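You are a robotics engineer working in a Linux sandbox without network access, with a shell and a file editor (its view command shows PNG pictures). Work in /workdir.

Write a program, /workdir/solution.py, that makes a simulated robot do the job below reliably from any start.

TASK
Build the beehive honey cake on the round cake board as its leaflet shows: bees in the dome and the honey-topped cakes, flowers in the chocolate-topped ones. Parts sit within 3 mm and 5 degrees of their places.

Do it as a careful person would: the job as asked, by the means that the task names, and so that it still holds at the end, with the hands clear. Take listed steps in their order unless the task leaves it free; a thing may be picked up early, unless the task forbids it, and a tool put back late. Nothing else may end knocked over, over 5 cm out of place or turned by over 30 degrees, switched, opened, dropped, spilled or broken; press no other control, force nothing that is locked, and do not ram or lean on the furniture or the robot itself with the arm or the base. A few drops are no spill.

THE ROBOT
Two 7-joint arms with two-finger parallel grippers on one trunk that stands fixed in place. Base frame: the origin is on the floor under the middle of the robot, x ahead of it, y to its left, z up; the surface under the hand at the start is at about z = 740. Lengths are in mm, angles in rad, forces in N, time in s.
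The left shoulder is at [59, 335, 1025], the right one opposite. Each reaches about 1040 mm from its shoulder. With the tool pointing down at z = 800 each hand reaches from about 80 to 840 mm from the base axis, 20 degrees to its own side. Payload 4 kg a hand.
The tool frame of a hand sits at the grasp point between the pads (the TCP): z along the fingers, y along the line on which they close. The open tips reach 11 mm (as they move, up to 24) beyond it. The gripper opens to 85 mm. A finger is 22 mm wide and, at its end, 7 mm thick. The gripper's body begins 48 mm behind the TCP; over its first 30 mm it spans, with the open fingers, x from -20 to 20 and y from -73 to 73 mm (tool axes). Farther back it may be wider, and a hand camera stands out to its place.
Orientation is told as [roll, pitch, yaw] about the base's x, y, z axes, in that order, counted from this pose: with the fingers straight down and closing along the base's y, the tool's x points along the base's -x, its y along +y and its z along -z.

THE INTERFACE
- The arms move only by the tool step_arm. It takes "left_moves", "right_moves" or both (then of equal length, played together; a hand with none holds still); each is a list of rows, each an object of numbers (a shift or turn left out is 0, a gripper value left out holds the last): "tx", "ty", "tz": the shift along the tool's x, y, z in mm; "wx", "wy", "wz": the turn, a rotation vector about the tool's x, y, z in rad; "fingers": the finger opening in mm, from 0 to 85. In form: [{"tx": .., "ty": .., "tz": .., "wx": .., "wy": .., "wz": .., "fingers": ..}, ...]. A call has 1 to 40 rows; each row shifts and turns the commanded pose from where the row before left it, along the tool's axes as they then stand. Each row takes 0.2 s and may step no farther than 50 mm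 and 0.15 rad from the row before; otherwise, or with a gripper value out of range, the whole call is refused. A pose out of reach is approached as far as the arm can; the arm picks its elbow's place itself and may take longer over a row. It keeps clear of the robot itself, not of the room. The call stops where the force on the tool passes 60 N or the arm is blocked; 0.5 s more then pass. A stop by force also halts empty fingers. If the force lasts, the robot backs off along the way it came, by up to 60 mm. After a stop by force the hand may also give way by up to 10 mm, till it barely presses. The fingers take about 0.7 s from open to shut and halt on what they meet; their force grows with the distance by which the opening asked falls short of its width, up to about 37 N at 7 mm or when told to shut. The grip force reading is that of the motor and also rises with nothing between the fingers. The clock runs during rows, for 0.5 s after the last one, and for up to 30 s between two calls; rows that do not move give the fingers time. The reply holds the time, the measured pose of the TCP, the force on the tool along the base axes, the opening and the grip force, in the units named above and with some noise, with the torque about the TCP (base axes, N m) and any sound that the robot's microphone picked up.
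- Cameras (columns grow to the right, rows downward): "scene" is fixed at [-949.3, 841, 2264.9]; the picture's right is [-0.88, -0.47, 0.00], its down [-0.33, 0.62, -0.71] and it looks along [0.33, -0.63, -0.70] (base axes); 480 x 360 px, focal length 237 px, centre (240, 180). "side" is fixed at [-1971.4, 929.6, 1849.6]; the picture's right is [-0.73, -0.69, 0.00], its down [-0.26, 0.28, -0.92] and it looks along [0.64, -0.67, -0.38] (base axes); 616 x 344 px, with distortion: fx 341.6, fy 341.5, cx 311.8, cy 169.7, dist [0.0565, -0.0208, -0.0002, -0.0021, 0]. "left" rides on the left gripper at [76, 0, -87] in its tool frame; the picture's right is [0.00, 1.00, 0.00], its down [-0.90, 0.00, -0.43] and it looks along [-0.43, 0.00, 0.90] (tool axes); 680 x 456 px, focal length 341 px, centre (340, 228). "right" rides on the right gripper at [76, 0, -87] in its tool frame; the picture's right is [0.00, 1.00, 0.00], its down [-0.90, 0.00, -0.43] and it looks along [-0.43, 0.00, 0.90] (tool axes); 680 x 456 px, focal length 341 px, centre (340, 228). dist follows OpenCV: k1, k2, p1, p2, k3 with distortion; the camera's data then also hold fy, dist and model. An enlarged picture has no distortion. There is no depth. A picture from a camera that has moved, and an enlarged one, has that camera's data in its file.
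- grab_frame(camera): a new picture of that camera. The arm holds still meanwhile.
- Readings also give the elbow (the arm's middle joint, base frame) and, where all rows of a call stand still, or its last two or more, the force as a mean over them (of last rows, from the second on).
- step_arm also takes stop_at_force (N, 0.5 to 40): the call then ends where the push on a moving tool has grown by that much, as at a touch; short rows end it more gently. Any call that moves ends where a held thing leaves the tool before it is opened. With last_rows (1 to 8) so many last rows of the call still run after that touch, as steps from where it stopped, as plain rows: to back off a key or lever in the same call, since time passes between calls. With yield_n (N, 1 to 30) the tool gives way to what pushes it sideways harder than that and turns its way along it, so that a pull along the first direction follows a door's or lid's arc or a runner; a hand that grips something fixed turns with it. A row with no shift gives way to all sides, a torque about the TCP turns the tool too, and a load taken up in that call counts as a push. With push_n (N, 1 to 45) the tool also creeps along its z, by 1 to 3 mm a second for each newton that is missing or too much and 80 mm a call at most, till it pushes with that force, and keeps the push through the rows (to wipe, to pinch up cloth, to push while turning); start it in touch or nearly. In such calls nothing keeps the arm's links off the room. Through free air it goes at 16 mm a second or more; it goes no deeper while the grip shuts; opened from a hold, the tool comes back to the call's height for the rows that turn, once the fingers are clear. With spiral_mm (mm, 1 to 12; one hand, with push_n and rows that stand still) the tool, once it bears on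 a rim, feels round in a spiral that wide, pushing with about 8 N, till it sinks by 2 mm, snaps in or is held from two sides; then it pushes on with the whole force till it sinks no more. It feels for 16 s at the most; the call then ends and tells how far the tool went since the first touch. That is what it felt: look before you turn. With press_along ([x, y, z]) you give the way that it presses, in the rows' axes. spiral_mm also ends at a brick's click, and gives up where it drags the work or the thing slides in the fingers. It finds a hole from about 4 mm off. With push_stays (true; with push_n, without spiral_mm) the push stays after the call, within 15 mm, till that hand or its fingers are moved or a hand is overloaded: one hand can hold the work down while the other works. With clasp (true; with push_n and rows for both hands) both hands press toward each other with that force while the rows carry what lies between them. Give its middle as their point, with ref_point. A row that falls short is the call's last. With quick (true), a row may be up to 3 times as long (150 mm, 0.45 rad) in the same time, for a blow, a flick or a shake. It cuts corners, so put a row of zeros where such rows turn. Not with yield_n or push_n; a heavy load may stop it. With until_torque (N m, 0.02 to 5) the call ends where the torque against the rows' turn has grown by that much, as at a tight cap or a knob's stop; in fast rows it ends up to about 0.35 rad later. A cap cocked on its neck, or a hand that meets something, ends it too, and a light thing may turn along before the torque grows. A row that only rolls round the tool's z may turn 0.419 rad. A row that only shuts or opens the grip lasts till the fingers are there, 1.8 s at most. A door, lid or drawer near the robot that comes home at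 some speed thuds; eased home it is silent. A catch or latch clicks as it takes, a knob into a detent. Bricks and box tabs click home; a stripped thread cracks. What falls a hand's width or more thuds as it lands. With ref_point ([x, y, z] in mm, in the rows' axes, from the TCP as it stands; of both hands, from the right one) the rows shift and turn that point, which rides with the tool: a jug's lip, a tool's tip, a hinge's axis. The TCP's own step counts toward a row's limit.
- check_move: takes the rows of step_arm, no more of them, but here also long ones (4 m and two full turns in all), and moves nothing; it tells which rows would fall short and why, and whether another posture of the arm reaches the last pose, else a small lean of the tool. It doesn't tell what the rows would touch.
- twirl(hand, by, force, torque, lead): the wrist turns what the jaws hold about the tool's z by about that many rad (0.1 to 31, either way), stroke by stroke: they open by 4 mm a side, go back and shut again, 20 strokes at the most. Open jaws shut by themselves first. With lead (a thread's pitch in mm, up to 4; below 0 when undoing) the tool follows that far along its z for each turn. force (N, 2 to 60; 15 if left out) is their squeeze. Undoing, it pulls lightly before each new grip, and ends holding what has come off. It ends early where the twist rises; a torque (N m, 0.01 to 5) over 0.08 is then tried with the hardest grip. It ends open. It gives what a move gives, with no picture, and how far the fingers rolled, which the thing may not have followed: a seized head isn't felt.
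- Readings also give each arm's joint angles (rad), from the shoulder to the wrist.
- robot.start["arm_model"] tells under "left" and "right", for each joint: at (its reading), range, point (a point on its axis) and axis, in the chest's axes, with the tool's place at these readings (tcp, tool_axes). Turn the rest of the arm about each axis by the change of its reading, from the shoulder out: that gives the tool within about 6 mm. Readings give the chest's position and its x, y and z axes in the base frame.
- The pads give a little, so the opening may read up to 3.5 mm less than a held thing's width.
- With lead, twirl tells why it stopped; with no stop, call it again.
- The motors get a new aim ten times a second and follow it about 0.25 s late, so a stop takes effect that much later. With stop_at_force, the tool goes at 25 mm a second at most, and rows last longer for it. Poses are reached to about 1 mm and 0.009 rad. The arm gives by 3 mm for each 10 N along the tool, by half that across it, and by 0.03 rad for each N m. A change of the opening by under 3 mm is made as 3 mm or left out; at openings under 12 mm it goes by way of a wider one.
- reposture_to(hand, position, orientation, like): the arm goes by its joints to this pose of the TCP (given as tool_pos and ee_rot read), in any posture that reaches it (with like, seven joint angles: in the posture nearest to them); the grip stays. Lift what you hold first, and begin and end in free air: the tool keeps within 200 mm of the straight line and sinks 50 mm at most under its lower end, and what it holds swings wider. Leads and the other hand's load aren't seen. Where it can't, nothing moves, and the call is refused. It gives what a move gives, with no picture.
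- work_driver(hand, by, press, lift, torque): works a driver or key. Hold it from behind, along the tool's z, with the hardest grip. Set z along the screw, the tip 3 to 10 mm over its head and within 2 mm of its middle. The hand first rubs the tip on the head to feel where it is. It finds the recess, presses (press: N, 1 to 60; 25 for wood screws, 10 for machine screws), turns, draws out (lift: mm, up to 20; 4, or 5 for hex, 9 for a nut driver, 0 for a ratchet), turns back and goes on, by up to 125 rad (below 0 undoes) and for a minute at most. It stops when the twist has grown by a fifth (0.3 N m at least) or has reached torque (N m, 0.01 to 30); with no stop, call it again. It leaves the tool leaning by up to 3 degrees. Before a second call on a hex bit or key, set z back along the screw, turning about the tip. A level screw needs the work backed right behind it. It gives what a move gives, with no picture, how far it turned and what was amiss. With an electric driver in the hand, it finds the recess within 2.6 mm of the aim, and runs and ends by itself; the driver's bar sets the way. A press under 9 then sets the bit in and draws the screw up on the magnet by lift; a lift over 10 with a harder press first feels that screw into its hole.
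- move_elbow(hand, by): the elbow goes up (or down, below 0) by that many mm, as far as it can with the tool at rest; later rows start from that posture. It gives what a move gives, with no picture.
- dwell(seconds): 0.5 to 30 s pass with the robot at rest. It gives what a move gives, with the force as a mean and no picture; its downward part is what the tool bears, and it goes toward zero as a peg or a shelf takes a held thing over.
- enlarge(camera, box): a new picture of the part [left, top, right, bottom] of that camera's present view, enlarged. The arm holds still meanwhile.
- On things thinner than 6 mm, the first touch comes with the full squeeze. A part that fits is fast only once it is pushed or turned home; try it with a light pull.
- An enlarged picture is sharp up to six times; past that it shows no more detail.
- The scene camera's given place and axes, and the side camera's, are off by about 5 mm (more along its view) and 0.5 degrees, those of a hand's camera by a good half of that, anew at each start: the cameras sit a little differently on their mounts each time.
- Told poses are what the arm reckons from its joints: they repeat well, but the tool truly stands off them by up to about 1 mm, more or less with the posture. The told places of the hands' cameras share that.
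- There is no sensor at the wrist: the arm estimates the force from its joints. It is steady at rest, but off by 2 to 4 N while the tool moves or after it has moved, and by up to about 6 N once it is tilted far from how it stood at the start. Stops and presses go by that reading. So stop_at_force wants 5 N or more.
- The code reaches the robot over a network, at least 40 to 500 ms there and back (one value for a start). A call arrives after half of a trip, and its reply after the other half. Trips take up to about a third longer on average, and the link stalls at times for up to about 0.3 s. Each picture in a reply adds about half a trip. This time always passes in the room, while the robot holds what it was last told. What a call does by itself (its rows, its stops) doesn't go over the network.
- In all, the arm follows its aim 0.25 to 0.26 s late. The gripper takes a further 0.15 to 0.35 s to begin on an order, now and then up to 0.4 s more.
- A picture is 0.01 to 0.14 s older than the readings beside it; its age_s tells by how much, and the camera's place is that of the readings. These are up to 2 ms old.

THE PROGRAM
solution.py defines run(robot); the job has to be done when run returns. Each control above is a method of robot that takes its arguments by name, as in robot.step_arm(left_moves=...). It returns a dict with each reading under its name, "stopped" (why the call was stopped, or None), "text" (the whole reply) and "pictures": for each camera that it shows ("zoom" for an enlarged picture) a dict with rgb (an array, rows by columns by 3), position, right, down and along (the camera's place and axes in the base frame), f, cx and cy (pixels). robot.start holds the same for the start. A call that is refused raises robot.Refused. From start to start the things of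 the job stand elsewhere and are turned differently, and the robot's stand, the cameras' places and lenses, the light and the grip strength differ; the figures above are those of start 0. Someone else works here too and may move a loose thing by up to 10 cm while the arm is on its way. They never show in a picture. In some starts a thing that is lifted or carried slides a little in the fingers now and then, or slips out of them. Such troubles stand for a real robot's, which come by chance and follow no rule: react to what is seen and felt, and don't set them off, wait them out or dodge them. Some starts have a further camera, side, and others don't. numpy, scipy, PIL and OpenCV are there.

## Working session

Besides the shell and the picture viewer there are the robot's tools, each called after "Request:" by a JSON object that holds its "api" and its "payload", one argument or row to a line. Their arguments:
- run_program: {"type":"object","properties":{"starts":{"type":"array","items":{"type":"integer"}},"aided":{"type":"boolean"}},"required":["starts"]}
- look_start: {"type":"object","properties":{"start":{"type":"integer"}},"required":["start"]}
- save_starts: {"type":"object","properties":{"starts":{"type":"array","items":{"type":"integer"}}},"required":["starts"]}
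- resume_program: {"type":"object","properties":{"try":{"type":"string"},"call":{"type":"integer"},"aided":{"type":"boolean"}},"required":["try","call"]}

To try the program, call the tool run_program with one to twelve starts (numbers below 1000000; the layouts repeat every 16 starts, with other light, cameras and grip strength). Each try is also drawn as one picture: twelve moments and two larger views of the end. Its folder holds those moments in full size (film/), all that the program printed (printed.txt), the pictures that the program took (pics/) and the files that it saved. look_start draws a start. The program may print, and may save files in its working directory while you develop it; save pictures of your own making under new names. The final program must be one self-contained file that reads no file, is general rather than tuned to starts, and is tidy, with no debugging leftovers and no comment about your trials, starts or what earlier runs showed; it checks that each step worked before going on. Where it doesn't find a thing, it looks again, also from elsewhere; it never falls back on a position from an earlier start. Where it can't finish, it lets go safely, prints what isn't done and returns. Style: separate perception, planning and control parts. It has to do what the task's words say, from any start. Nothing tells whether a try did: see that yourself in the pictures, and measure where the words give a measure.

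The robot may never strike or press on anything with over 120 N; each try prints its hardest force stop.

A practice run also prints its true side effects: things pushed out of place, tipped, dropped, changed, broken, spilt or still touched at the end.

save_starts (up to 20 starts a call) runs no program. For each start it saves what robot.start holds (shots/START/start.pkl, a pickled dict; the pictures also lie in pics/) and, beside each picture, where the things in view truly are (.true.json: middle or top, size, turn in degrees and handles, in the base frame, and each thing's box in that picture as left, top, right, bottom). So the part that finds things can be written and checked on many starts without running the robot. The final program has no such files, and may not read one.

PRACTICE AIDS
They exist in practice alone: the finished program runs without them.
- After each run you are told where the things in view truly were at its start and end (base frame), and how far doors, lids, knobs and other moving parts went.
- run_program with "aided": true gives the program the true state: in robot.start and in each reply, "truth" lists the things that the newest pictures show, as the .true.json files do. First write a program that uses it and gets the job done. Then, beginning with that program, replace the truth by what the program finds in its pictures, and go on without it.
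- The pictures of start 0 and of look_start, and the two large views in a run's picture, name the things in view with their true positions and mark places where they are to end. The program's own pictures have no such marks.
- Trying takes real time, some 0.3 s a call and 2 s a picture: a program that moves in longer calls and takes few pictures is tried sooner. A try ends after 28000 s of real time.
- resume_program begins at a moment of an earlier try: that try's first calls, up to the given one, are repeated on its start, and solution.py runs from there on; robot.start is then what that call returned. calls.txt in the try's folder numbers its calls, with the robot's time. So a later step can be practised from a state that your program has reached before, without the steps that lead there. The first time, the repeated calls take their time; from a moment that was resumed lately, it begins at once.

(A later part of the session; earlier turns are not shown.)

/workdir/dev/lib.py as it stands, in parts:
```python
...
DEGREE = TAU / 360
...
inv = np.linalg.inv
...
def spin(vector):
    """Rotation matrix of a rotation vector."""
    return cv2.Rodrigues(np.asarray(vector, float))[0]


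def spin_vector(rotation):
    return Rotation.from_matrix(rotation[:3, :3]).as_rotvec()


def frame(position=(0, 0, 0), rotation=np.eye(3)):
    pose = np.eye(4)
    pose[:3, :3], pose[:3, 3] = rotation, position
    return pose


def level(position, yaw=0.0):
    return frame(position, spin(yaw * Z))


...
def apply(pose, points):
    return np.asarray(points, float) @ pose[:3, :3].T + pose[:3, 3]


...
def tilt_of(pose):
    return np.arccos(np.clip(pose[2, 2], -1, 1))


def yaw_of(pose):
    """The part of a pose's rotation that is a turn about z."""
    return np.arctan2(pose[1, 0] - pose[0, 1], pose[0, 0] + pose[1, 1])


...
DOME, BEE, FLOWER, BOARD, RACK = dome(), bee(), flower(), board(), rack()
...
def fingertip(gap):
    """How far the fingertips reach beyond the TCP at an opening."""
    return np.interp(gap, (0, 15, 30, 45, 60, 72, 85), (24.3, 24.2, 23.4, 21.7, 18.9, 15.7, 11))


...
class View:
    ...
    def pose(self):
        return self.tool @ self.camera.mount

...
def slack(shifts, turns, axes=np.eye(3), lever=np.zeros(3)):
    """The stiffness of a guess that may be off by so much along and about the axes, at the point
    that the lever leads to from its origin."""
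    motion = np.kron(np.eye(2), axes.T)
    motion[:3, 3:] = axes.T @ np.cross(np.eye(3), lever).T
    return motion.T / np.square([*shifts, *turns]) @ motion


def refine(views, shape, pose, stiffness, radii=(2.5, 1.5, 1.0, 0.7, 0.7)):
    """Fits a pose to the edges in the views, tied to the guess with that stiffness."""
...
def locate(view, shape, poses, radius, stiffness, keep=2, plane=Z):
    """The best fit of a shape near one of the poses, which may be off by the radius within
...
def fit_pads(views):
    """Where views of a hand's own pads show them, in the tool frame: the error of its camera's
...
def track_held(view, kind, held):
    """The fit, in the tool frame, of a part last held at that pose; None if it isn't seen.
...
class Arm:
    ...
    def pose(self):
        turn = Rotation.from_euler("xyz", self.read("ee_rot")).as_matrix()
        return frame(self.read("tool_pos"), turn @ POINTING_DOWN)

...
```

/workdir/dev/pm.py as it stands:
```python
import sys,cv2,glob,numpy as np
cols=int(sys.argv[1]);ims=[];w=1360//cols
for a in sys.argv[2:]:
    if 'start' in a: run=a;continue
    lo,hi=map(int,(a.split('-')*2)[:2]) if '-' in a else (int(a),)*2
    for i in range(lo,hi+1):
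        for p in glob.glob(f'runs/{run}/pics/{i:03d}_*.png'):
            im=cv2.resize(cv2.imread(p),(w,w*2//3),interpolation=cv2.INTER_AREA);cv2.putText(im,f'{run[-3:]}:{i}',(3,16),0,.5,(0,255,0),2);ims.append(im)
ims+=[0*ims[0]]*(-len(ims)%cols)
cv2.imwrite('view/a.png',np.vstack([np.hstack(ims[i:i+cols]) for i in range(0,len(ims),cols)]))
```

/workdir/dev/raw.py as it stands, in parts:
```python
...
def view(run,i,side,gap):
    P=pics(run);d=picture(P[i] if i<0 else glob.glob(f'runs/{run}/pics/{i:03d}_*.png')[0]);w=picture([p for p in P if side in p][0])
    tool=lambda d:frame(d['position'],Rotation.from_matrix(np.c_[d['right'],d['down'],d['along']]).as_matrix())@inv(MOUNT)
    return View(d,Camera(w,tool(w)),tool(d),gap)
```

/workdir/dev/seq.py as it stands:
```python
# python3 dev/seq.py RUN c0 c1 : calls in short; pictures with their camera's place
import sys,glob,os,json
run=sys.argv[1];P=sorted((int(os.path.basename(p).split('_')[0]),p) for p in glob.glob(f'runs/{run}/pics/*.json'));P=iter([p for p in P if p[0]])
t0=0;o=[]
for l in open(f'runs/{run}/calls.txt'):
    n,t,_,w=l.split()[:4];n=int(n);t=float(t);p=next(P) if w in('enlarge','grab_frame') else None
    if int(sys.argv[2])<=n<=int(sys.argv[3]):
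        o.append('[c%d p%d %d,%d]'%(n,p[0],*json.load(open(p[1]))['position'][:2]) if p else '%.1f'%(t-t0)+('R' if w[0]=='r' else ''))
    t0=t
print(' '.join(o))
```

View /workdir/view/a.png

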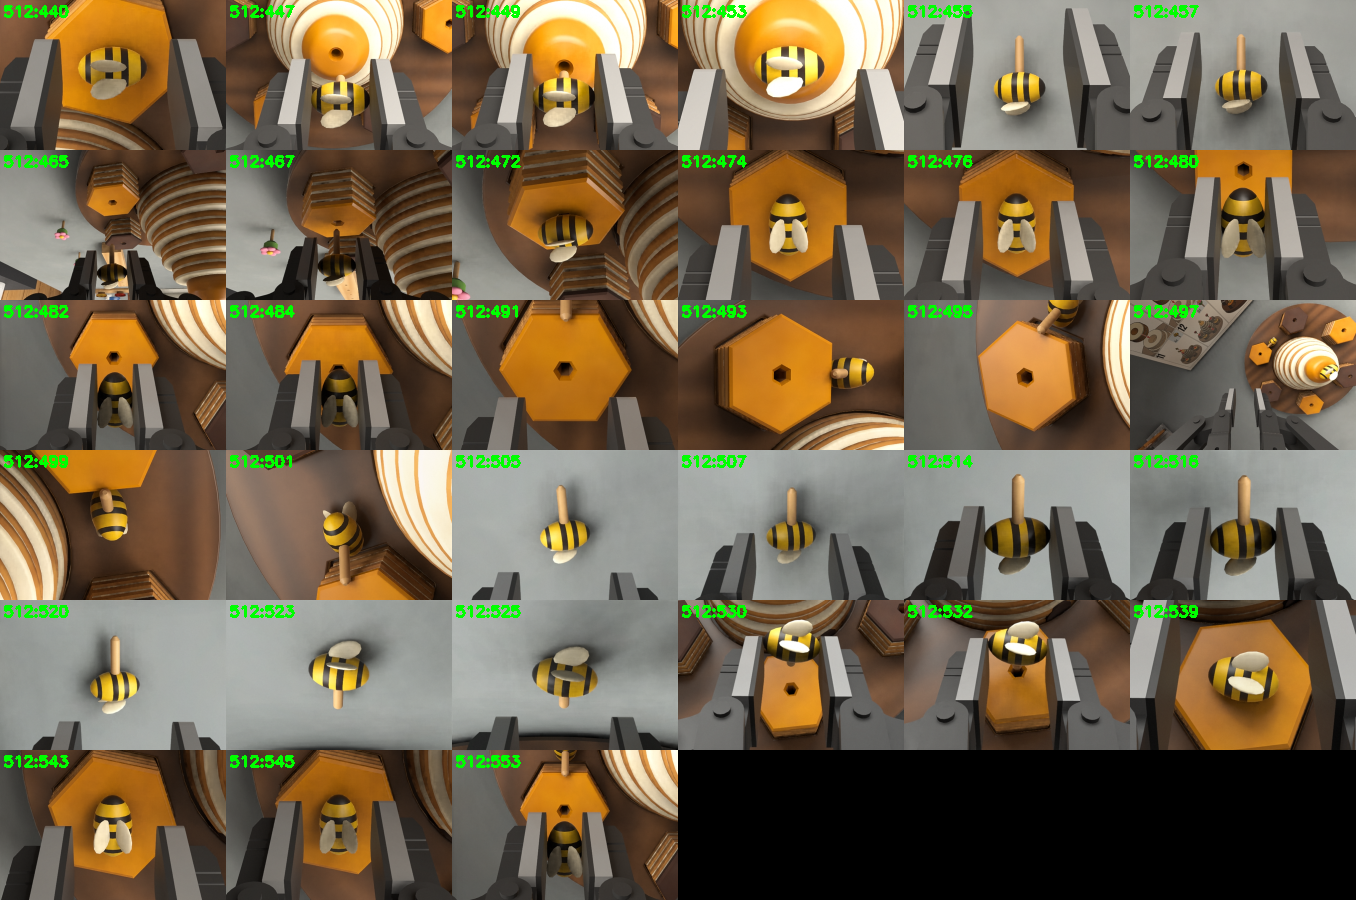

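```bash
cd /workdir; export OMP_NUM_THREADS=1; python3 dev/pm.py 2 064_start512 480 482 484 491; for i in 476 480 482 484 491; do cat runs/064_start512/pics/${i}_zoom.json | tr -d ' \n' | cut -c1-420; echo; done; cat dev/raw.py | head -40; cat src/20_vision.py | sed -n 1,140p
```

```text
{"position":[624.8,139.7,943.3],"right":[0.0264,-0.9997,-0.0031],"down":[-0.983,-0.0266,0.1817],"along":[-0.1817,-0.0017,-0.9834],"f":1282.2,"cx":315.6,"cy":0.7,"age_s":0.028}

{"position":[624.6,139.8,973.9],"right":[0.0267,-0.9997,-0.0028],"down":[-0.9831,-0.0267,0.1812],"along":[-0.1812,-0.0021,-0.9834],"f":1296.9,"cx":317.2,"cy":-72.2,"age_s":0.032}

{"position":[730.5,90.6,973.9],"right":[-0.9997,-0.025,-0.0027],"down":[-0.0251,0.9836,0.1787],"along":[-0.0018,0.1787,-0.9839],"f":1036.1,"cx":327.9,"cy":70.1,"age_s":0.019}

{"position":[730.3,90.3,945.7],"right":[-0.9997,-0.0249,-0.0028],"down":[-0.025,0.9836,0.1786],"along":[-0.0017,0.1787,-0.9839],"f":1079.5,"cx":322.6,"cy":54.0,"age_s":0.024}

{"position":[731.4,75.6,966.7],"right":[-0.9997,-0.0264,0.0019],"down":[-0.0246,0.9523,0.3041],"along":[-0.0098,0.304,-0.9526],"f":1525.8,"cx":319.9,"cy":111.8,"age_s":0.041}

# views made from the pictures that a try of the clean build took
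from dev.lib import *
import json,glob,os
MOUNT=frame((76,0,-87),Rotation.from_matrix(np.c_[(0,1,0),(-.9,0,-.43),(-.43,0,.9)]).as_matrix())
def picture(p):
    d=json.load(open(p[:-3]+'json'));d['rgb']=cv2.imread(p)[...,::-1];return d
def pics(run): return sorted(glob.glob(f'runs/{run}/pics/*.png'),key=lambda p:int(os.path.basename(p).split('_')[0]))
def view(run,i,side,gap):
    P=pics(run);d=picture(P[i] if i<0 else glob.glob(f'runs/{run}/pics/{i:03d}_*.png')[0]);w=picture([p for p in P if side in p][0])
    tool=lambda d:frame(d['position'],Rotation.from_matrix(np.c_[d['right'],d['down'],d['along']]).as_matrix())@inv(MOUNT)
    return View(d,Camera(w,tool(w)),tool(d),gap)
# ======================================================================================
# Perception
# ======================================================================================

PICTURE_SIZE = np.array([680, 456])
TONE_STEPS = np.array([14.0, 22.0, 0.045, 0.09, 14.0])   # the least step that counts as an edge

Fit = namedtuple("Fit", "pose quality seen")
Matches = namedtuple("Matches", "points normals pixels weights seen")


def table_colour(rgb):
    """The colour of the grey table, which fills most of a wide picture."""
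    colours = np.log(rgb[:rgb.shape[0] * 6 // 10:3, ::3].reshape(-1, 3) + 4.0)
    warmth = colours[:, 0] - colours[:, 2]
    grey = colours[abs(warmth - np.percentile(warmth, 20)) < 0.06]
    return np.exp(np.median(grey - grey[:, 1:2], axis=0) + np.median(grey[:, 1]))


def sample(image, pixels):
    pixels = np.float32(pixels)
    return cv2.remap(image, pixels[..., 0], pixels[..., 1], cv2.INTER_LINEAR,
                     borderMode=cv2.BORDER_REPLICATE)


class Camera:
    """A hand's camera: its pose on the tool, its lens and its colour cast."""

    def __init__(self, picture, tool):
        axes = Rotation.from_matrix(np.c_[picture["right"], picture["down"], picture["along"]])
        self.mount = inv(tool) @ frame(picture["position"], axes.as_matrix())
        self.focal, self.centre = picture["f"], np.array([picture["cx"], picture["cy"]])
        grey = table_colour(picture["rgb"])
        self.cast = grey / grey[1]

    def box_around(self, tool, points, margin):
        """The part of the picture to enlarge so as to show these points and a margin (mm)."""
        local = apply(inv(tool @ self.mount), points)
        scale = self.focal / np.maximum(local[:, 2:], 1)
        low = np.clip(((local[:, :2] - margin) * scale + self.centre).min(0), 0, PICTURE_SIZE)
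        high = np.clip(((local[:, :2] + margin) * scale + self.centre).max(0), 0, PICTURE_SIZE)
        half = PICTURE_SIZE / 2 * np.clip(((high - low) / PICTURE_SIZE).max(), 0.18, 1)
        middle = np.clip((low + high) / 2, half, PICTURE_SIZE - half)
        return [int(round(value)) for value in (*(middle - half), *(middle + half))]


class View:
    """A picture from a hand's camera, with its tones and the place it was taken from."""

    def __init__(self, picture, camera, tool, gap):
        self.camera, self.tool, self.gap, self.screens = camera, tool, gap, []
        self.focal, self.centre = picture["f"], np.array([picture["cx"], picture["cy"]]) - 0.5
        self.lens = np.array([[self.focal, 0, self.centre[0]], [0, self.focal, self.centre[1]], Z])
        rgb = np.ascontiguousarray(picture["rgb"])
        if picture.get("dist") is not None:
            lens = self.lens.copy()
            lens[1, 1] = picture["fy"]
            rgb = cv2.undistort(rgb, lens, np.array(picture["dist"], float), None, self.lens)
        self.size = np.array(rgb.shape[1::-1])
        self.rgb = cv2.GaussianBlur(np.float32((rgb + 4.0) / camera.cast), (0, 0), 0.7)
        red, green, blue = cv2.split(self.rgb)
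        redness, yellowness = np.log(red / green), np.log(green / blue)
        self.tones = cv2.merge([green, red - blue, np.clip(redness - yellowness, -0.25, 0.3),
                                np.clip(redness + yellowness, -0.1, 0.35)])
        self.clear = self._clear_of_gripper()
        plain = (abs(redness) + abs(yellowness) < 0.1) & (self.clear > 0)
        self.grey = np.median(green[plain][::7] if plain.any() else green)

    @property
    def pose(self):
        return self.tool @ self.camera.mount

    @property
    def eye(self):
        return self.pose[:3, 3]

    def _clear_of_gripper(self):
        mask = np.ones(self.size[::-1], np.uint8)
        for hull in finger_hulls(self.gap):
            self.blank(mask, apply(self.tool, hull))
        return cv2.erode(mask, np.ones((7, 7), np.uint8))

    def blank(self, mask, points):
        cv2.fillConvexPoly(mask, cv2.convexHull(np.int32(self.project(points).round())), 0)

    def changed(self, **fields):
        view = copy.copy(self)
        vars(view).update(fields)
        return view

    def monochrome(self):
        """This view with its brightness alone, in 8 bits."""
        brightness = np.clip(110 * self.tones[..., [BRIGHT]] / self.grey, 0, 255)
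        return self.changed(rgb=None, tones=np.uint8(brightness))

    def screened(self, subject, things):
        """This view, knowing that the other things may hide parts of the subject."""
        sight = unit(subject.position - self.eye)
        return self.changed(screens=[
            thing for thing in things if thing is not subject
            and norm(np.cross(thing.position - self.eye, sight))
            < thing.kind.shape.reach + subject.kind.shape.reach])

    def project(self, points):
        local = apply(inv(self.pose), points)
        return local[..., :2] / np.maximum(local[..., 2:], 1) * self.focal + self.centre

    def rays(self, pixels):
        flat = (np.asarray(pixels, float) - self.centre) / self.focal
        return unit(np.concatenate([flat, np.ones_like(flat[..., :1])], -1) @ self.pose[:3, :3].T)

    def at_height(self, points, z):
        """The points moved along their lines of sight to a height."""
        rays = points - self.eye
        return self.eye + rays * (z - self.eye[2]) / rays[..., 2:]

    def pixel_size(self, points):
        return np.maximum((points - self.eye) @ self.pose[:3, 2], 1) / self.focal

    def shows(self, points):
        """Which points lie in the picture, and behind neither the gripper nor a screen."""
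        pixels = self.project(points)
        inside = ((pixels > 3) & (pixels < self.size - 4)).all(-1)
        columns, rows = np.clip(pixels, 0, self.size - 1).astype(int).T
        between = abs(apply(inv(self.tool), points)[:, 1]) < self.gap / 2 - 1
        near = norm(points - self.tool[:3, 3], axis=1) < 55
        shown = inside & ((self.clear[rows, columns] > 0) | between & near)
        for thing in self.screens:
            shown &= ~thing.hides(points, self.eye)
        return shown

    def trace(self, shape, pose):
        """A shape's outline here: points, pixels, normals along which the tone falls, tones,
        and the share of the outline that is in view."""
        points, tangents, falling, tones = shape.outline(pose, self.eye)
        pixels, ahead, beside = self.project(
            np.stack([points, points + 0.1 * tangents, points + 0.1 * falling]))
        normals = unit(ahead - pixels) @ np.array([[0, -1], [1, 0]])
        normals *= np.where(((beside - pixels) * normals).sum(1) < 0, -1, 1)[:, None]
        seen = self.shows(points)
```

View /workdir/view/a.png

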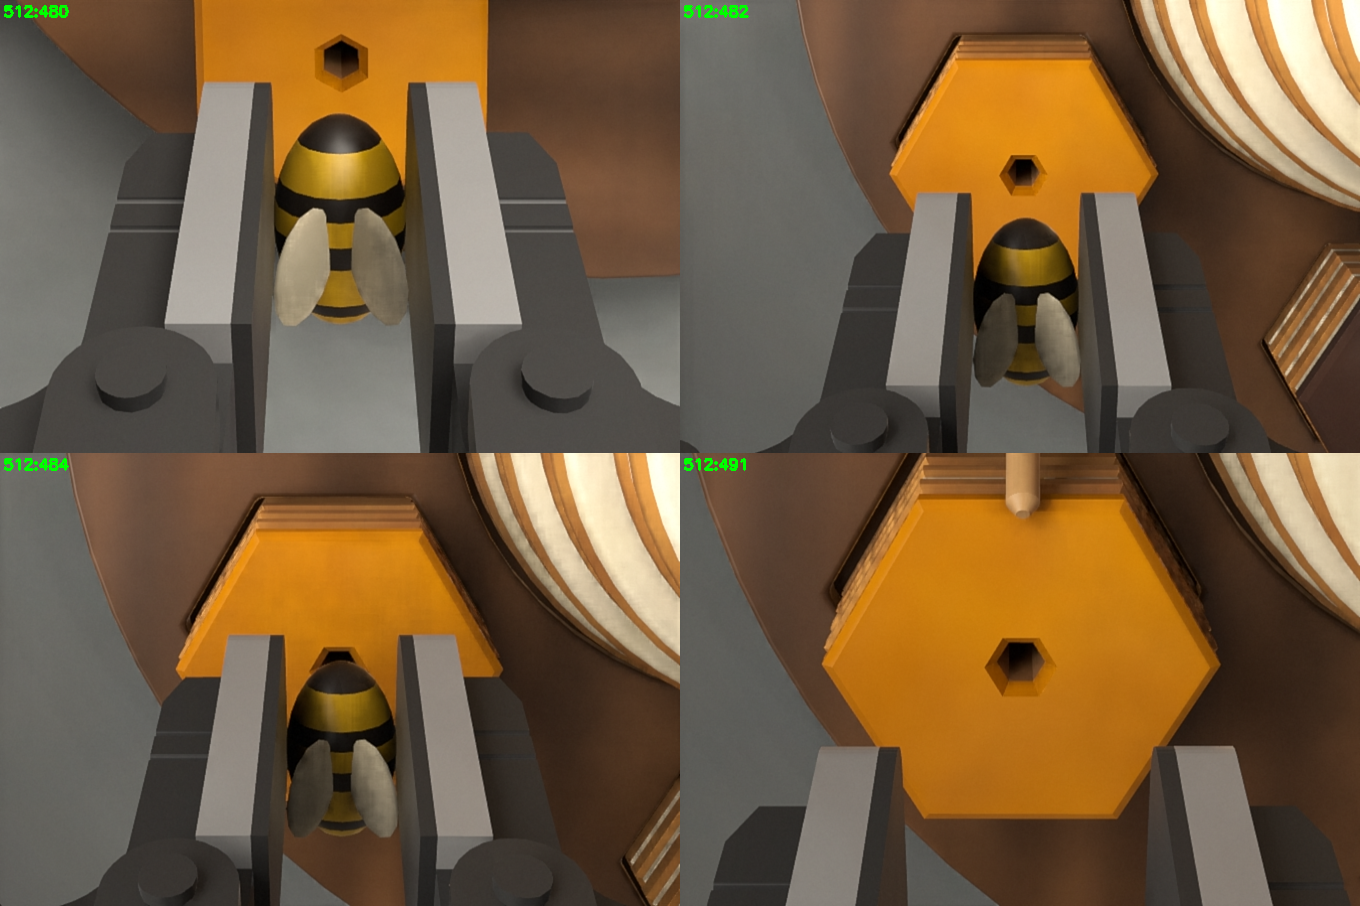

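```bash
cd /workdir; export OMP_NUM_THREADS=1; sed -n 140,261p src/20_vision.py; cat dev/rec.py dev/log.py; ls dev
```

```text
        seen = self.shows(points)
        return points[seen], pixels[seen], normals[seen], tones[seen], np.r_[seen, 0].mean()


def match_edges(view, shape, pose, radius):
    """For each point of the outline, the edge in the picture within the radius (mm)."""
    points, pixels, normals, tones, seen = view.trace(shape, pose)
    if len(points) < 8:
        return None
    reach = max(radius / view.pixel_size(points).mean(), 1.5)
    step = max(0.5, reach / 12)
    span = max(2, round(1.2 / step))
    offsets = np.arange(-round(reach / step) - span, round(reach / step) + span + 1) * step
    lines = pixels[:, None] + offsets[:, None] * normals[:, None]
    sideways = (normals @ np.array([[0, -1], [1, 0]]))[:, None]
    toned, coloured = (sum(sample(image, lines + k * sideways) for k in (-1.3, 0, 1.3)) / 3
                       for image in (view.tones, view.rgb))
    falls = np.dstack([toned[:, :-2 * span] - toned[:, 2 * span:],
                       norm(coloured[:, :-2 * span] - coloured[:, 2 * span:], axis=2) / 1.5])
    rows = np.arange(len(points))
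    strength = falls[rows, :, tones] / TONE_STEPS[tones][:, None]
    before, middle, after = strength[:, :-2], strength[:, 1:-1], strength[:, 2:]
    offsets = offsets[span + 1:-span - 1]
    peaks = np.where((middle >= before) & (middle > after), np.maximum(middle, 0), 0)
    best = np.argmax(np.sqrt(peaks) * np.exp(-0.7 * (offsets / reach) ** 2), axis=1)
    before, middle, after = before[rows, best], middle[rows, best], after[rows, best]
    nudge = np.clip((after - before) / np.maximum(4 * middle - 2 * (before + after), 1e-6), -1, 1)
    found = pixels + (offsets[best] + nudge * step)[:, None] * normals
    return Matches(points, normals, found, np.clip(2 * peaks[rows, best] - 0.5, 0, 1), seen)


def misfit(view, points, matches):
    """How far (mm) each point lies from its matched edge."""
    apart = ((view.project(points) - matches.pixels) * matches.normals).sum(1)
    return apart * view.pixel_size(points)


def slack(shifts, turns, axes=np.eye(3), lever=np.zeros(3)):
    """The stiffness of a guess that may be off by so much along and about the axes, at the point
    that the lever leads to from its origin."""
    motion = np.kron(np.eye(2), axes.T)
    motion[:3, 3:] = axes.T @ np.cross(np.eye(3), lever).T
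    return motion.T / np.square([*shifts, *turns]) @ motion


def refine(views, shape, pose, stiffness, radii=(2.5, 1.5, 1.0, 0.7, 0.7)):
    """Fits a pose to the edges in the views, tied to the guess with that stiffness."""
    guess, quality, seen = pose, 0.0, 0.0
    for radius in radii:
        found = [(view, match_edges(view, shape, pose, radius)) for view in views]
        found = [(view, matches, apply(inv(pose), matches.points))
                 for view, matches in found if matches]
        if not found:
            return Fit(pose, 0.0, 0.0)
        for _ in range(3):
            drift = np.r_[pose[:3, 3] - guess[:3, 3], spin_vector(pose @ inv(guess))]
            system, load, shares = stiffness, stiffness @ drift, []
            for view, matches, local in found:
                points = apply(pose, local)
                errors, grain = misfit(view, points, matches), view.pixel_size(points)
                slant = ((view.project(points) - view.centre) * matches.normals).sum(1)
                pull = np.c_[matches.normals, -slant / view.focal] @ view.pose[:3, :3].T
                rates, noise = np.c_[pull, np.cross(points - pose[:3, 3], pull)], 0.12 + 0.3 * grain
                trust = matches.weights / (1 + (errors / np.maximum(noise, radius / 4)) ** 2)
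                weighted = rates.T * trust * 40 / len(points) / noise ** 2
                system, load = system + weighted @ rates, load + weighted @ errors
                shares.append(np.mean(matches.weights * (abs(errors) < 0.3 + 0.7 * grain)))
            change = -np.linalg.solve(system, load)
            pose = frame(pose[:3, 3] + change[:3], spin(change[3:]) @ pose[:3, :3])
        quality, seen = np.mean(shares), max(matches.seen for _, matches, _ in found)
    return Fit(pose, quality, seen)


def sweep(view, shape, poses, radius):
    """Slides each pose's outline over the picture, up to the radius (mm) each way.
    Gives (score, pose, pixel shift) for each, the best first."""
    grain = float(view.pixel_size(poses[0][:3, 3]))
    shrink = min(1.0, grain / max(0.6, radius / 14))
    small = cv2.resize(view.tones / np.float32(TONE_STEPS[:ANY]), None, fx=shrink, fy=shrink,
                       interpolation=cv2.INTER_AREA)
    small = cv2.GaussianBlur(small, (0, 0), 0.8)
    slopes = np.stack(np.gradient(small, axis=(1, 0)), -1)
    slopes /= norm(slopes, axis=-1, keepdims=True) + 0.25
    steps = np.arange(-int(radius / grain * shrink), int(radius / grain * shrink) + 1)
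    shifts = np.array(list(itertools.product(steps, steps)))
    results = []
    for pose in poses:
        _, pixels, normals, tones, seen = view.trace(shape, pose)
        if len(pixels) < 8:
            continue
        cells = np.int32((pixels + 0.5) * shrink) + shifts[:, None]
        cells = np.clip(cells, 0, np.array(small.shape[1::-1]) - 1)
        first, second = (-(slopes[cells[..., 1], cells[..., 0], np.where(tones == ANY, tone, tones)]
                           * normals).sum(-1) for tone in (BRIGHT, ORANGE))
        agreement = np.where(tones == ANY, np.maximum(abs(first), abs(second)), first)
        scores = agreement.mean(1) * min(1, 0.6 + seen)
        results.append((scores.max(), pose, shifts[scores.argmax()] / shrink))
    return sorted(results, key=lambda result: -result[0])


def locate(view, shape, poses, radius, stiffness, keep=2, plane=Z):
    """The best fit of a shape near one of the poses, which may be off by the radius within
    the plane that has the given normal."""
    fits = [Fit(poses[0], 0.0, 0.0)]
    for _, pose, shift in sweep(view, shape, poses, radius)[:keep]:
        ray = view.rays(view.project(pose[:3, 3]) + shift)
        origin = view.eye + ray * ((pose[:3, 3] - view.eye) @ plane) / (ray @ plane)
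        fits.append(refine([view], shape, frame(origin, pose[:3, :3]), stiffness))
    return max(fits, key=lambda fit: fit.quality)


def fit_pads(views):
    """Where views of a hand's own pads show them, in the tool frame: the error of its camera's
    pose on the tool."""
    views = [view.changed(tool=np.eye(4), clear=np.ones_like(view.clear)) for view in views]
    pads, steps = pad_shape(views[0].gap), np.arange(-9, 10, 3)
    rough = sorted((refine(views, pads, frame(shift), slack((5,) * 3, (0.003,) * 3), (2, 1.2))
                    for shift in corners(steps, steps, steps)), key=lambda fit: -fit.quality)
    return max((refine(views, pads, guess.pose, slack((5,) * 3, (0.03,) * 3), (1.2, 0.8, 0.5, 0.4))
                for guess in rough[:6]), key=lambda fit: fit.quality)


import pickle,time
np.set_printoptions(precision=2,suppress=True,linewidth=200)
class Recorder:
    def __init__(s,robot):
        s.robot=robot;s.start=robot.start;s.Refused=robot.Refused;s.last={k:v for k,v in robot.start.items() if k not in('pictures','arm_model')};s.n=0;s.calls=0;s.truth=robot.start.get('truth')
    def __getattr__(s,name):
        def call(**k):
            r=getattr(s.robot,name)(**k);s.calls+=1
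            if r.get('pictures'):
                s.truth=r.get('truth');pic=dict(list(r['pictures'].values())[0]);pic['png']=cv2.imencode('.png',pic.pop('rgb'))[1]
                pickle.dump(dict(pic=pic,side=k['camera'],r=s.last,truth=s.truth,call=s.calls),open('p%03d.pkl'%s.n,'wb'));s.n+=1
            elif 'time' in r: s.last={k:v for k,v in r.items() if k!='pictures'}
            return r
        return call
def fs(f): return '%s yaw %.1f tilt %.1f q %.2f seen %.2f'%(f.pose[:3,3],np.degrees(yaw_of(f.pose)),np.degrees(tilt_of(f.pose)),f.quality,f.seen)
# development instrumentation: records pictures and prints what the job believes
import sys,traceback
NAME={'round cake board':BOARD,'doorway cake layer':DOORWAY,'widest plain cake layer':LAYERS[1],'wide cake layer':LAYERS[2],'medium cake layer':LAYERS[3],'narrow cake layer':LAYERS[4],'solid cake layer':LAYERS[5],'glazed cake dome':DOME,'honey-topped comb cake':HONEY,'chocolate-topped comb cake':CHOCOLATE,'sugar bee':BEE,'sugar flower':FLOWER}
G={};EV=[];LOG=open('log.txt','w')
def say(*a): print('%4.0f c%d'%(G['r'].last['time'],G['r'].calls),*a,file=LOG,flush=True)
def mid(kind,pose):
    h=kind.shape.cloud;return apply(pose,(h.min(0)+h.max(0))/2)
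def vs(kind,pose):
    T=G['r'].truth;T=T['things'] if isinstance(T,dict) else T
    c=[u for u in T or [] if NAME.get(u['name']) is kind]
    if not c: return ''
    u=min(c,key=lambda u:norm(u['centre']-mid(kind,pose)));return 'ERR %s true yaw %s tilt %s foot %s'%((mid(kind,pose)-u['centre']).round(1),u['yaw'],u['tilt'],u['foot_top_z'][0])
def desc(T): return 'lean %.0f az %.0f cam%s'%(np.degrees(np.arccos(-T[2,2].round(6))),np.degrees(np.arctan2(T[1,2],T[0,2])) if T[2,2]>-.999 else np.degrees(np.arctan2(T[1,0],T[0,0])),'^' if T[2,0]>.05 else 'v' if T[2,0]<-.05 else '-')
def dump(things): return [(KINDS.index(t.kind),t.pose,things.index(t.base) if t.base in things else None,t.studied,t.lost) for t in things]
def after(owner,name,fn):
    old=owner[name] if isinstance(owner,dict) else getattr(owner,name)
    def new(*a,**k):
        t0=time.process_time();r=old(*a,**k);G['dt']=time.process_time()-t0;fn(r,*a,**k);return r
    if isinstance(owner,dict): owner[name]=new
    else: setattr(owner,name,new)
def _track(r,view,thing,things,earlier=()):
    EV.append(dict(ev='track',pic=view.i,things=dump(things),i=things.index(thing) if thing in things else None,earlier=[v.i for v in earlier],fit=r and tuple(r)))
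    say('  p%d'%view.i,thing.kind.name[:9],'NONE' if r is None else fs(r)+' d %s '%(r.pose[:3,3]-thing.position).round(1),vs(thing.kind,thing.pose if r is None else r.pose))
def _held(r,view,kind,held,*a,**k):
    EV.append(dict(ev='held',pic=view.i,kind=KINDS.index(kind),held=held,fit=r and r.pose));q=r and 'q %.2f'%r.quality;r=r and r.pose
    say('  p%d'%view.i,'held',q,'NONE' if r is None else 'd %s turn %s'%((r[:3,3]-held[:3,3]).round(1),np.degrees(spin_vector(r@inv(held))).round(1)),vs(kind,view.tool@(held if r is None else r)))
def _plan(st,world,arms,part,goals,grip=None,*a):
    say('PLAN',part.kind.name,part.position.round(),'%.0fs'%G['dt'],st and '%s cost %.1f w%.1f %s > %s %s'%(st.arm.side,st.cost,st.grasp.width,'HELD' if grip else desc(part.pose@st.grasp.tool),'goal' if st.site in goals else 'hold' if st.site.base else 'table',desc(st.pose@st.grasp.tool)))
    if not grip: checkpoint()
def checkpoint():
    j=G['job'];T=j.world.things
    pickle.dump(dict(things=dump(T),cells=np.array(j.world.clutter.data),parts=[T.index(p.part) if p.part in T else None for p in j.places],cams={a.side:(a.camera.mount,a.camera.cast) for a in j.hands.arms},active=j.hands.active.side),open('ck%d.pkl'%G['r'].calls,'wb'))
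def _look(v,arm,*a,**k): v.i=G['r'].n-1
after(globals(),'track',_track);after(globals(),'track_held',_held);after(globals(),'plan_step',_plan);after(Arm,'look',_look)
after(globals(),'detect',lambda r,views,kinds,*a:say('detect p%d %.0fs'%(views[-1].i,G['dt']),[(t.kind.name[:9],t.position.round().tolist()) for t in r] if len(kinds)<5 else ('missing',[k.name for k in KINDS for _ in range(k.count-sum(t.kind is k for t in [*r,*a[0]]))])))
after(globals(),'fit_pads',lambda f,*a:say('cal %.2f'%f.quality))
after(Arm,'set_gap',lambda r,a,*g:say('  gap asked %.1f is %.1f force %.1f'%(g[-1],a.gap,a.read('grip_force'))))
after(Arm,'steady_grip',lambda r,a:say('  steady %.1f %.1f'%(a.gap,r)))
after(Arm,'lower_to',lambda r,a,z,*k:say('  lowered off',np.r_[a.offset(G['goal'])[:2],a.pose[2,3]-z].round(1),'F',a.read('wrist_force'),'gap %.1f grip %.1f'%(a.gap,a.read('grip_force'))))
after(Arm,'align',lambda r,a,g,p:G.update(goal=g))
after(Job,'find_doorway',lambda r,j,t:say('door yaw %.1f'%np.degrees(yaw_of(t.pose)),vs(t.kind,t.pose)))
def mis(j,p):
    if p.part not in j.world.things or not j.board: return '-'
    r=misplacement(p,j.board);return '%.1f/%.1f'%(r[0],np.degrees(r[1]))
after(Job,'is_filled',lambda r,j,p,*l:l and p.part and p.part.base and l[0] is AIMED_AT and say('CHECK',p.kind.name,mis(j,p),r))
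after(Job,'inspect',lambda r,j:say('INSPECT',*[mis(j,p)+'' if j.is_filled(p) else '!'+mis(j,p) for p in j.places]))
after(Job,'fill',lambda r,j,p:say('FILL',j.places.index(p),p.kind.name,r))
after(globals(),'examine',lambda f,V,t,*a:say('STUDY p%d %.0fs'%(V[0].i,G['dt']),t.kind.name[:9],t.position.round(),'NONE' if not f else fs(f),vs(t.kind,f.pose if f else t.pose)))
after(Hands,'lay_down',lambda r,h:say('LAID DOWN'))
after(Mishap,'__init__',lambda r,s,*a:say('MISHAP',*a))
def _job(r,j,robot):
    G['job']=j;S=globals().get('STATE')
    if S:
        S=pickle.loads(S);T=j.world.things=[Thing(KINDS[k],p,None,*s[:2]) for k,p,b,*s in S['things']];j.world.set_clutter(S['cells'][np.unique(S['cells'][:,:2],axis=0,return_index=True)[1]])
        for t,(k,p,b,*s) in zip(T,S['things']): t.base=None if b is None else T[b]
        for p,i in zip(j.places,S['parts']): p.part=None if i is None else T[i]
        for a in j.hands.arms:
            a.camera.mount,a.camera.cast=S['cams'][a.side]
            if a.side==S['active']: j.hands.active=a
        j.wake=lambda:None
after(Job,'__init__',_job)
_run=run
def run(robot):
    G['r']=Recorder(robot)
    try: _run(G['r'])
    except Exception: traceback.print_exc(file=LOG);print(traceback.format_exc()[-400:])
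    finally:
        pickle.dump(EV,open('events.pkl','wb'));pickle.dump({a.side:a.camera.mount for a in G['job'].hands.arms},open('mounts.pkl','wb'));checkpoint();say('END cpu %.0f'%time.process_time())
_conf.py
_state.py
arm0.py
ba.py
ba1.py
ba2.py
ba3.py
ba4.py
base.py
basechk.py
c1.py
c2.py
c3.py
c4.py
cal0.pkl
cal0b.pkl
cal0b.py
colstat.py
d1.py
e1.py
e2.py
e3.py
ev.py
g.py
g.sh
g9.py
h1.py
k1.py
k2.py
kicks.py
l.sh
lib.py
log.py
m1.py
m10.py
m11.py
m2.py
m3.py
m4.py
m5.py
m6.py
m7.py
m8.py
m9.py
mkck.py
mock.py
mock2.py
mocks.sh
mont.py
p1.py
p10.py
p2.py
p2c.py
p3.py
p4.py
p5.py
p6.py
p7.py
p8.py
p9.py
peek.py
pm.py
q1.py
q2.py
q3.py
q4.py
q5.py
r1.py
raw.py
rec.py
s1.py
s2.py
s3.py
s4.py
s5.py
sec.py
seq.py
show.py
state.py
sub.py
sum.py
t1.py
t10.py
t11.py
t12.py
t13.py
t14.py
t15.py
t16.py
t2.py
t3.py
t4.py
t9.py
t_shift.py
u.py
v.py
x1.py
x2.py
x3.py
x_p2.py
x_p3.py
x_p4.py
x_p5.py
x_pinch.py
x_rel.py
x_tumble.py
```

```bash
cd /workdir; export OMP_NUM_THREADS=1; cat > dev/y1.py <<'EOF'
from dev.raw import *
import sys
np.set_printoptions(precision=2,suppress=True,linewidth=200)
run='064_start512'
for side,ids in (('right',(3,4,7,8)),('left',(9,11,14,15))):
    try:
        V=[view(run,i,side,85.0) for i in ids]
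        f=fit_pads(V);print(side,f.quality,f.pose[:3,3],np.degrees(spin_vector(f.pose)))
    except Exception as e: print(side,e)
EOF
python3 -m dev.y1; python3 dev/seq.py 064_start512 1 20; for i in 003 004 007 008 009 011 014 015; do cat runs/064_start512/pics/${i}_zoom.json | tr -d ' \n' | cut -c1-50; echo; done
```

```text
right 0.7947938536959035 [-4.17  1.04  1.57] [-0.34 -0.15  0.09]
left 0.784633747701134 [-4.5   2.12  0.95] [-0.51  0.25 -0.37]
[c1 p1 419,-226] [c2 p2 420,219] [c3 p3 419,-226] [c4 p4 419,-226] 7.9R [c6 p7 404,-590] [c7 p8 405,-590] [c8 p9 420,219] [c9 p11 420,219] 8.6R [c11 p14 403,588] [c12 p15 403,588] 7.6 [c14 p18 517,-401] 1.2 [c16 p20 517,-361] 2.8 [c18 p22 517,-81] 1.2 [c20 p25 516,-41]
{"position":[419.2,-226.7,1085.2],"right":[-0.0017

{"position":[419.2,-226.7,1085.2],"right":[-0.0017

{"position":[404.9,-590.4,1136.2],"right":[-0.6039

{"position":[405.0,-590.3,1136.2],"right":[-0.6036

{"position":[420.8,219.3,1126.7],"right":[-0.0014,

{"position":[420.8,219.3,1126.7],"right":[-0.0014,

{"position":[403.8,588.3,1136.0],"right":[0.6027,-

{"position":[403.8,588.3,1136.0],"right":[0.6026,-
```

```bash
cd /workdir; export OMP_NUM_THREADS=1; cat > dev/y1.py <<'EOF'
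from dev.raw import *
import sys
np.set_printoptions(precision=2,suppress=True,linewidth=200)
run='064_start512'
for side,ids in (('right',(3,4,7,8)),('left',(9,11,14,15))):
    f=fit_pads([view(run,i,side,85.0) for i in ids])
    def V(i,g):
        v=view(run,i,side,g);v.camera.mount=inv(f.pose)@v.camera.mount;return v
    v=V(480,14.0)
    # bee upright in the world, near the pads
    tipc=apply(v.tool,(0,0,fingertip(14)-7))
    best=max((locate(v,BEE.shape,[level(tipc+dz*Z,yaw_of(v.tool)+k*np.pi)],8,slack((3,3,3),(.02,.02,.05))) for k in (0,1) for dz in(-2,0,2)),key=lambda f:f.quality)
    held=inv(v.tool)@best.pose;print(side,best.quality,held[:3,3],np.degrees(tilt_of(best.pose)))
    for i in (480,482,484):
        r=track_held(V(i,14.0),BEE,held);print(i,r.quality,r.pose[:3,3],np.degrees(spin_vector(r.pose@inv(held))));
        v=V(i,14.0)
        print([ '%d:%.2f'%(a,refine([v],BEE.shape,v.tool@frame(held[:3,3],spin(a*DEGREE*Y)@held[:3,:3]),slack((2,2,2),(.002,)*3),(1.5,1,.7,.7)).quality) for a in range(-14,15,2)])
        held=r.pose
EOF
python3 -m dev.y1
```

```text
right 0.956655506119396 [-6.6   1.21 21.7 ] 0.6289487811722242
480 0.9601420746784143 [-6.68  1.18 21.78] [ 0.22 -0.14  0.2 ]
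['-14:0.45', '-12:0.44', '-10:0.69', '-8:0.72', '-6:0.81', '-4:0.93', '-2:0.96', '0:0.96', '2:0.92', '4:0.84', '6:0.76', '8:0.71', '10:0.68', '12:0.64', '14:0.47']
482 0.857188283623039 [-6.76  1.15 21.85] [ 0.11 -0.01 -0.22]
['-14:0.43', '-12:0.43', '-10:0.52', '-8:0.68', '-6:0.76', '-4:0.86', '-2:0.86', '0:0.86', '2:0.84', '4:0.76', '6:0.69', '8:0.65', '10:0.64', '12:0.63', '14:0.46']
484 0.815309368029958 [-6.78  1.14 21.91] [ 0.02  0.11 -0.13]
['-14:0.41', '-12:0.40', '-10:0.48', '-8:0.68', '-6:0.74', '-4:0.81', '-2:0.81', '0:0.82', '2:0.80', '4:0.72', '6:0.72', '8:0.77', '10:0.71', '12:0.66', '14:0.48']
left 0.9316117490477939 [-6.61  0.03 22.5 ] 0.6708541301137179
480 0.9339839963326222 [-6.68 -0.   22.56] [ 0.23 -0.21  0.24]
['-14:0.42', '-12:0.52', '-10:0.72', '-8:0.74', '-6:0.79', '-4:0.92', '-2:0.95', '0:0.93', '2:0.90', '4:0.84', '6:0.77', '8:0.72', '10:0.72', '12:0.65', '14:0.49']
482 0.8431019559707852 [-6.74 -0.04 22.61] [ 0.14 -0.03 -0.13]
['-14:0.41', '-12:0.44', '-10:0.66', '-8:0.71', '-6:0.74', '-4:0.88', '-2:0.87', '0:0.84', '2:0.83', '4:0.77', '6:0.71', '8:0.67', '10:0.65', '12:0.65', '14:0.49']
484 0.7647470492526346 [-5.48 -0.01 22.51] [-0.21  7.82 -0.15]
['-14:0.43', '-12:0.39', '-10:0.65', '-8:0.70', '-6:0.72', '-4:0.81', '-2:0.82', '0:0.79', '2:0.80', '4:0.73', '6:0.73', '8:0.77', '10:0.74', '12:0.67', '14:0.47']
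```

```bash
cd /workdir; export OMP_NUM_THREADS=1; python3 dev/seq.py 064_start513 480 929 | sed 's/\] [0-9. R]* \[/][/g' | cut -c1-4200
```

```text
1.4 2.0 1.2 2.1 [c484 p534 522,229][c487 p537 572,312][c489 p539 571,312][c494 p544 655,33][c496 p546 657,30][c500 p550 658,30][c504 p555 265,-107][c506 p557 266,-105][c513 p564 539,232][c515 p566 537,232][c521 p572 537,232][c525 p576 592,163][c527 p578 591,163][c535 p587 570,314][c537 p589 570,315][c542 p594 569,315][c544 p596 656,-122][c546 p598 655,-122][c550 p602 655,-122][c552 p604 785,155][c554 p606 784,159][c559 p611 785,160][c561 p614 673,-174][c563 p616 673,-175][c568 p621 672,-174][c571 p624 634,-140][c573 p626 643,-140][c575 p628 635,-30][c577 p630 525,-139][c579 p632 533,-250][c581 p634 475,-244][c583 p636 476,-243][c589 p642 680,403][c591 p644 679,403][c597 p651 679,404][c601 p655 485,-460][c603 p657 485,-421][c605 p659 487,-141][c607 p661 487,-102][c609 p663 612,-142][c611 p665 613,-102][c613 p667 610,-461][c615 p669 610,-421][c617 p671 643,-461][c619 p673 643,-422][c621 p675 645,-141][c623 p677 645,-101][c625 p679 728,-141][c627 p681 729,-102][c629 p683 727,-461][c631 p685 727,-421][c634 p688 485,409][c636 p690 485,449][c638 p692 485,109][c640 p694 485,149][c642 p697 612,109][c644 p699 612,150][c646 p701 611,409][c648 p703 612,449][c650 p705 644,409][c652 p707 644,449][c654 p709 645,108][c656 p711 644,148][c658 p713 729,109][c660 p715 728,150][c662 p717 729,410][c664 p719 728,450][c667 p722 595,-240][c669 p724 593,-239][c678 p734 598,97][c680 p736 584,100][c687 p743 583,102][c689 p745 517,184][c691 p747 579,76][c693 p749 577,149][c695 p751 582,149][c697 p753 476,261][c699 p755 469,148][c701 p757 575,39][c703 p759 483,-340][c705 p761 483,-301][c707 p763 486,-20][c709 p765 486,18][c711 p767 611,-22][c713 p769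 613,17][c715 p771 609,-340][c717 p773 610,-301][c719 p775 644,-341][c721 p777 643,-300][c723 p780 646,-20][c725 p782 646,19][c727 p784 729,-21][c729 p786 730,18][c731 p788 728,-341][c733 p790 727,-301][c737 p794 485,529][c739 p796 486,569][c741 p798 485,229][c743 p800 486,269][c745 p802 612,229][c747 p804 612,270][c749 p806 611,530][c751 p808 611,570][c753 p810 645,528][c755 p812 645,569][c757 p814 645,229][c759 p816 645,269][c761 p818 729,229][c763 p820 729,269][c765 p822 728,530][c767 p824 728,569][c769 p827 759,624][c771 p829 701,675][c773 p831 762,569][c775 p833 762,639][c777 p835 771,641][c779 p837 661,750][c781 p839 651,638][c783 p841 762,530][c786 p844 514,-399][c788 p846 514,-360][c790 p848 514,-80][c792 p850 514,-40][c794 p852 641,-81][c796 p854 641,-40][c798 p856 641,-401][c800 p858 642,-361][c802 p860 673,-400][c804 p862 673,-360][c806 p864 673,-80][c808 p866 673,-40][c810 p868 759,-80][c812 p870 758,-41][c814 p872 758,-401][c816 p874 757,-360][c819 p878 516,469][c821 p880 515,510][c823 p882 516,169][c825 p884 516,210][c827 p886 641,168][c829 p888 642,209][c831 p890 641,469][c833 p892 641,509][c835 p894 674,469][c837 p896 674,509][c839 p898 674,169][c841 p900 674,209][c843 p902 759,170][c845 p904 759,209][c847 p906 759,470][c849 p908 759,510][c851 p910 550,262][c853 p912 488,156][c855 p914 561,259][c857 p916 498,152][c859 p919 744,224][c861 p921 681,118][c864 p924 485,-461][c866 p926 485,-421][c868 p928 485,-141][c870 p930 485,-101][c872 p932 611,-141][c874 p934 611,-100][c876 p936 611,-461][c878 p938 612,-420][c880 p940 643,-461][c882 p942 643,-421][c884 p944 643,-141][c886 p946 643,-101][c888 p948 729,-140][c890 p950 728,-100][c892 p952 728,-460][c894 p954 728,-420][c897 p957 486,409][c899 p959 486,449][c901 p961 486,109][c903 p963 486,149][c905 p965 613,109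][c907 p967 612,149][c909 p969 612,408][c911 p971 611,448][c913 p973 644,409][c915 p975 645,449][c917 p978 645,108][c919 p980 644,149][c921 p982 729,109][c923 p984 729,150][c925 p986 728,409][c927 p988 729,449] 13.4 2.0R
```

```bash
cd /workdir; export OMP_NUM_THREADS=1; python3 dev/pm.py 6 064_start513 611-651 722-757 827-841 910-921; python3 dev/seq.py 064_start513 559 600;  python3 dev/seq.py 064_start513 664 702
```

```text
[c559 p611 785,160] 3.2 [c561 p614 673,-174] 1.7 [c563 p616 673,-175] 2.3 1.5 0.9 2.0 [c568 p621 672,-174] 1.6 1.9 [c571 p624 634,-140] 1.4 [c573 p626 643,-140] 3.0 [c575 p628 635,-30] 2.0 [c577 p630 525,-139] 2.4 [c579 p632 533,-250] 2.9 [c581 p634 475,-244] 1.7 [c583 p636 476,-243] 2.8 1.3 1.4 2.0 6.8 [c589 p642 680,403] 1.8 [c591 p644 679,403] 1.4 1.3 2.4 1.2 2.1 [c597 p651 679,404] 3.8 1.6R 2.1
[c664 p719 728,450] 11.5 4.2 [c667 p722 595,-240] 1.8 [c669 p724 593,-239] 2.7 1.3 1.6 1.9 1.6 1.4 2.1 6.7 [c678 p734 598,97] 2.1 [c680 p736 584,100] 1.4 1.2 1.2 2.7 1.2 2.1 [c687 p743 583,102] 3.3 [c689 p745 517,184] 2.4 [c691 p747 579,76] 5.6 [c693 p749 577,149] 2.4 [c695 p751 582,149] 2.4 [c697 p753 476,261] 3.0 [c699 p755 469,148] 2.6 [c701 p757 575,39] 3.4
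```

View /workdir/view/a.png

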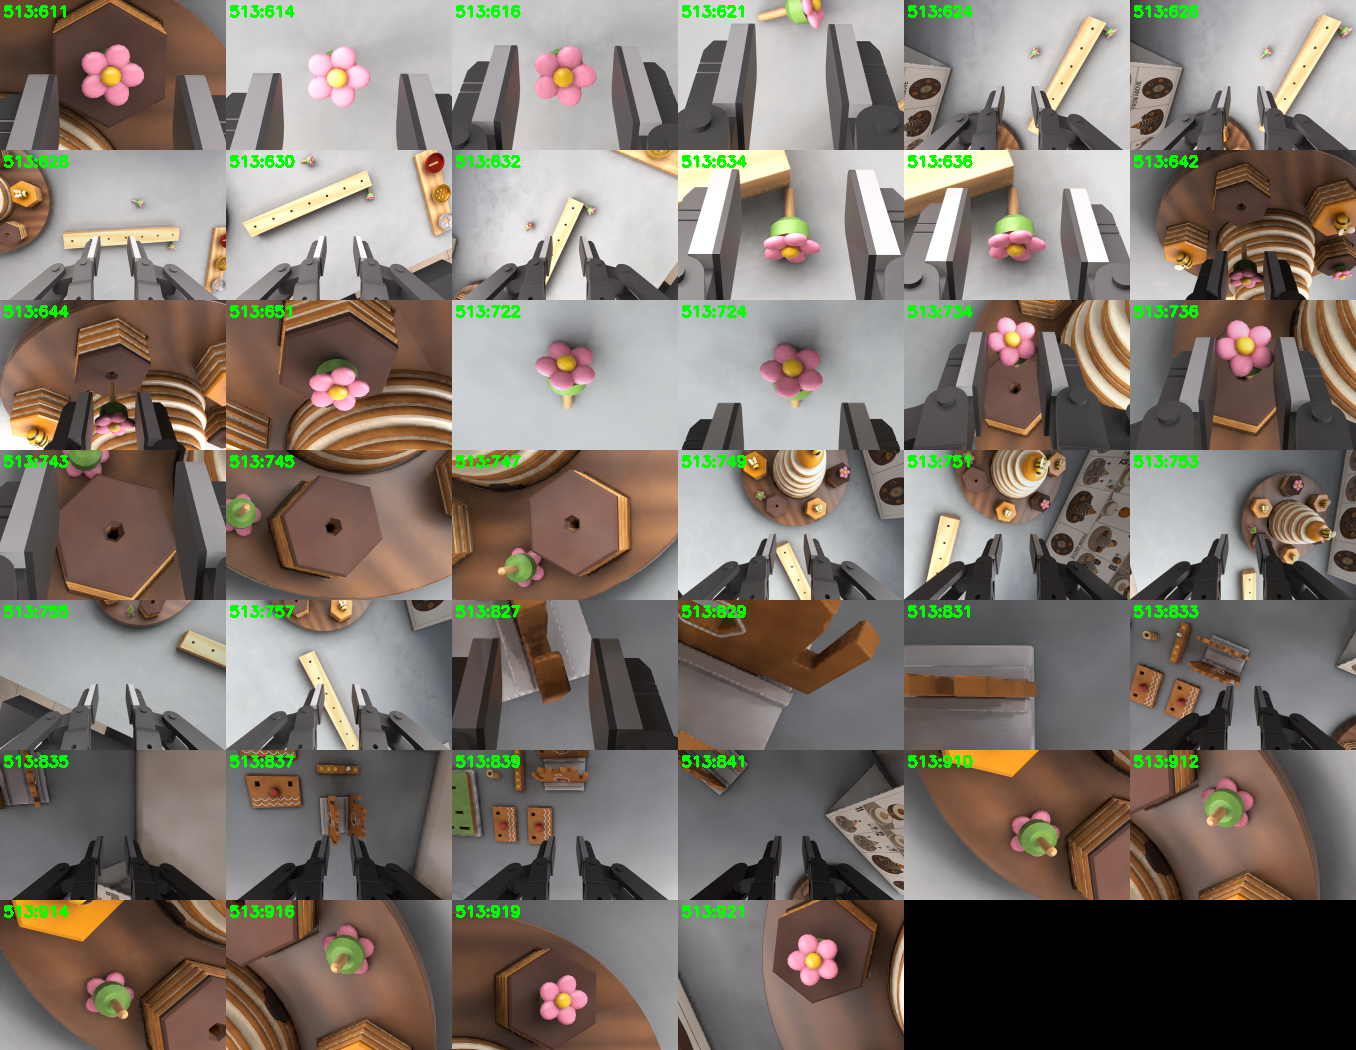

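```bash
cd /workdir; export OMP_NUM_THREADS=1; python3 dev/pm.py 2 064_start513 724 734 736 743; for i in 722 724 734 736 743; do cat runs/064_start513/pics/${i}_zoom.json | tr -d ' \n' | cut -c1-420; echo; done; ls runs/064_start513/pics | grep -E "left|right" | grep png | sed -n 30,44p | tr '\n' ' '
```

```text
{"position":[595.7,-240.3,885.2],"right":[-0.9181,0.3964,0.0067],"down":[0.3054,0.6964,0.6494],"along":[0.2527,0.5982,-0.7604],"f":1326.2,"cx":345.8,"cy":354.3,"age_s":0.126}

{"position":[593.0,-239.4,856.9],"right":[-0.9095,0.4156,0.0072],"down":[0.3204,0.69,0.649],"along":[0.2648,0.5926,-0.7608],"f":1206.5,"cx":350.6,"cy":215.6,"age_s":0.113}

{"position":[598.5,97.1,977.6],"right":[0.9527,0.3006,-0.046],"down":[0.2325,-0.8175,-0.5269],"along":[-0.196,0.4913,-0.8486],"f":882.5,"cx":333.5,"cy":28.9,"age_s":0.118}

{"position":[584.2,100.6,952.8],"right":[0.9605,0.2765,0.0305],"down":[0.2596,-0.8516,-0.4555],"along":[-0.0999,0.4455,-0.8897],"f":1026.9,"cx":355.0,"cy":33.9,"age_s":0.125}

{"position":[583.6,102.2,979.7],"right":[0.9607,0.2765,0.027],"down":[0.2588,-0.8555,-0.4484],"along":[-0.1009,0.4378,-0.8934],"f":1450.5,"cx":361.2,"cy":-80.1,"age_s":0.116}

078_left.png 080_left.png 083_left.png 085_left.png 087_left.png 090_left.png 092_left.png 624_left.png 626_left.png 628_left.png 630_left.png 632_left.png 655_right.png 657_right.png 659_right.png 
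```

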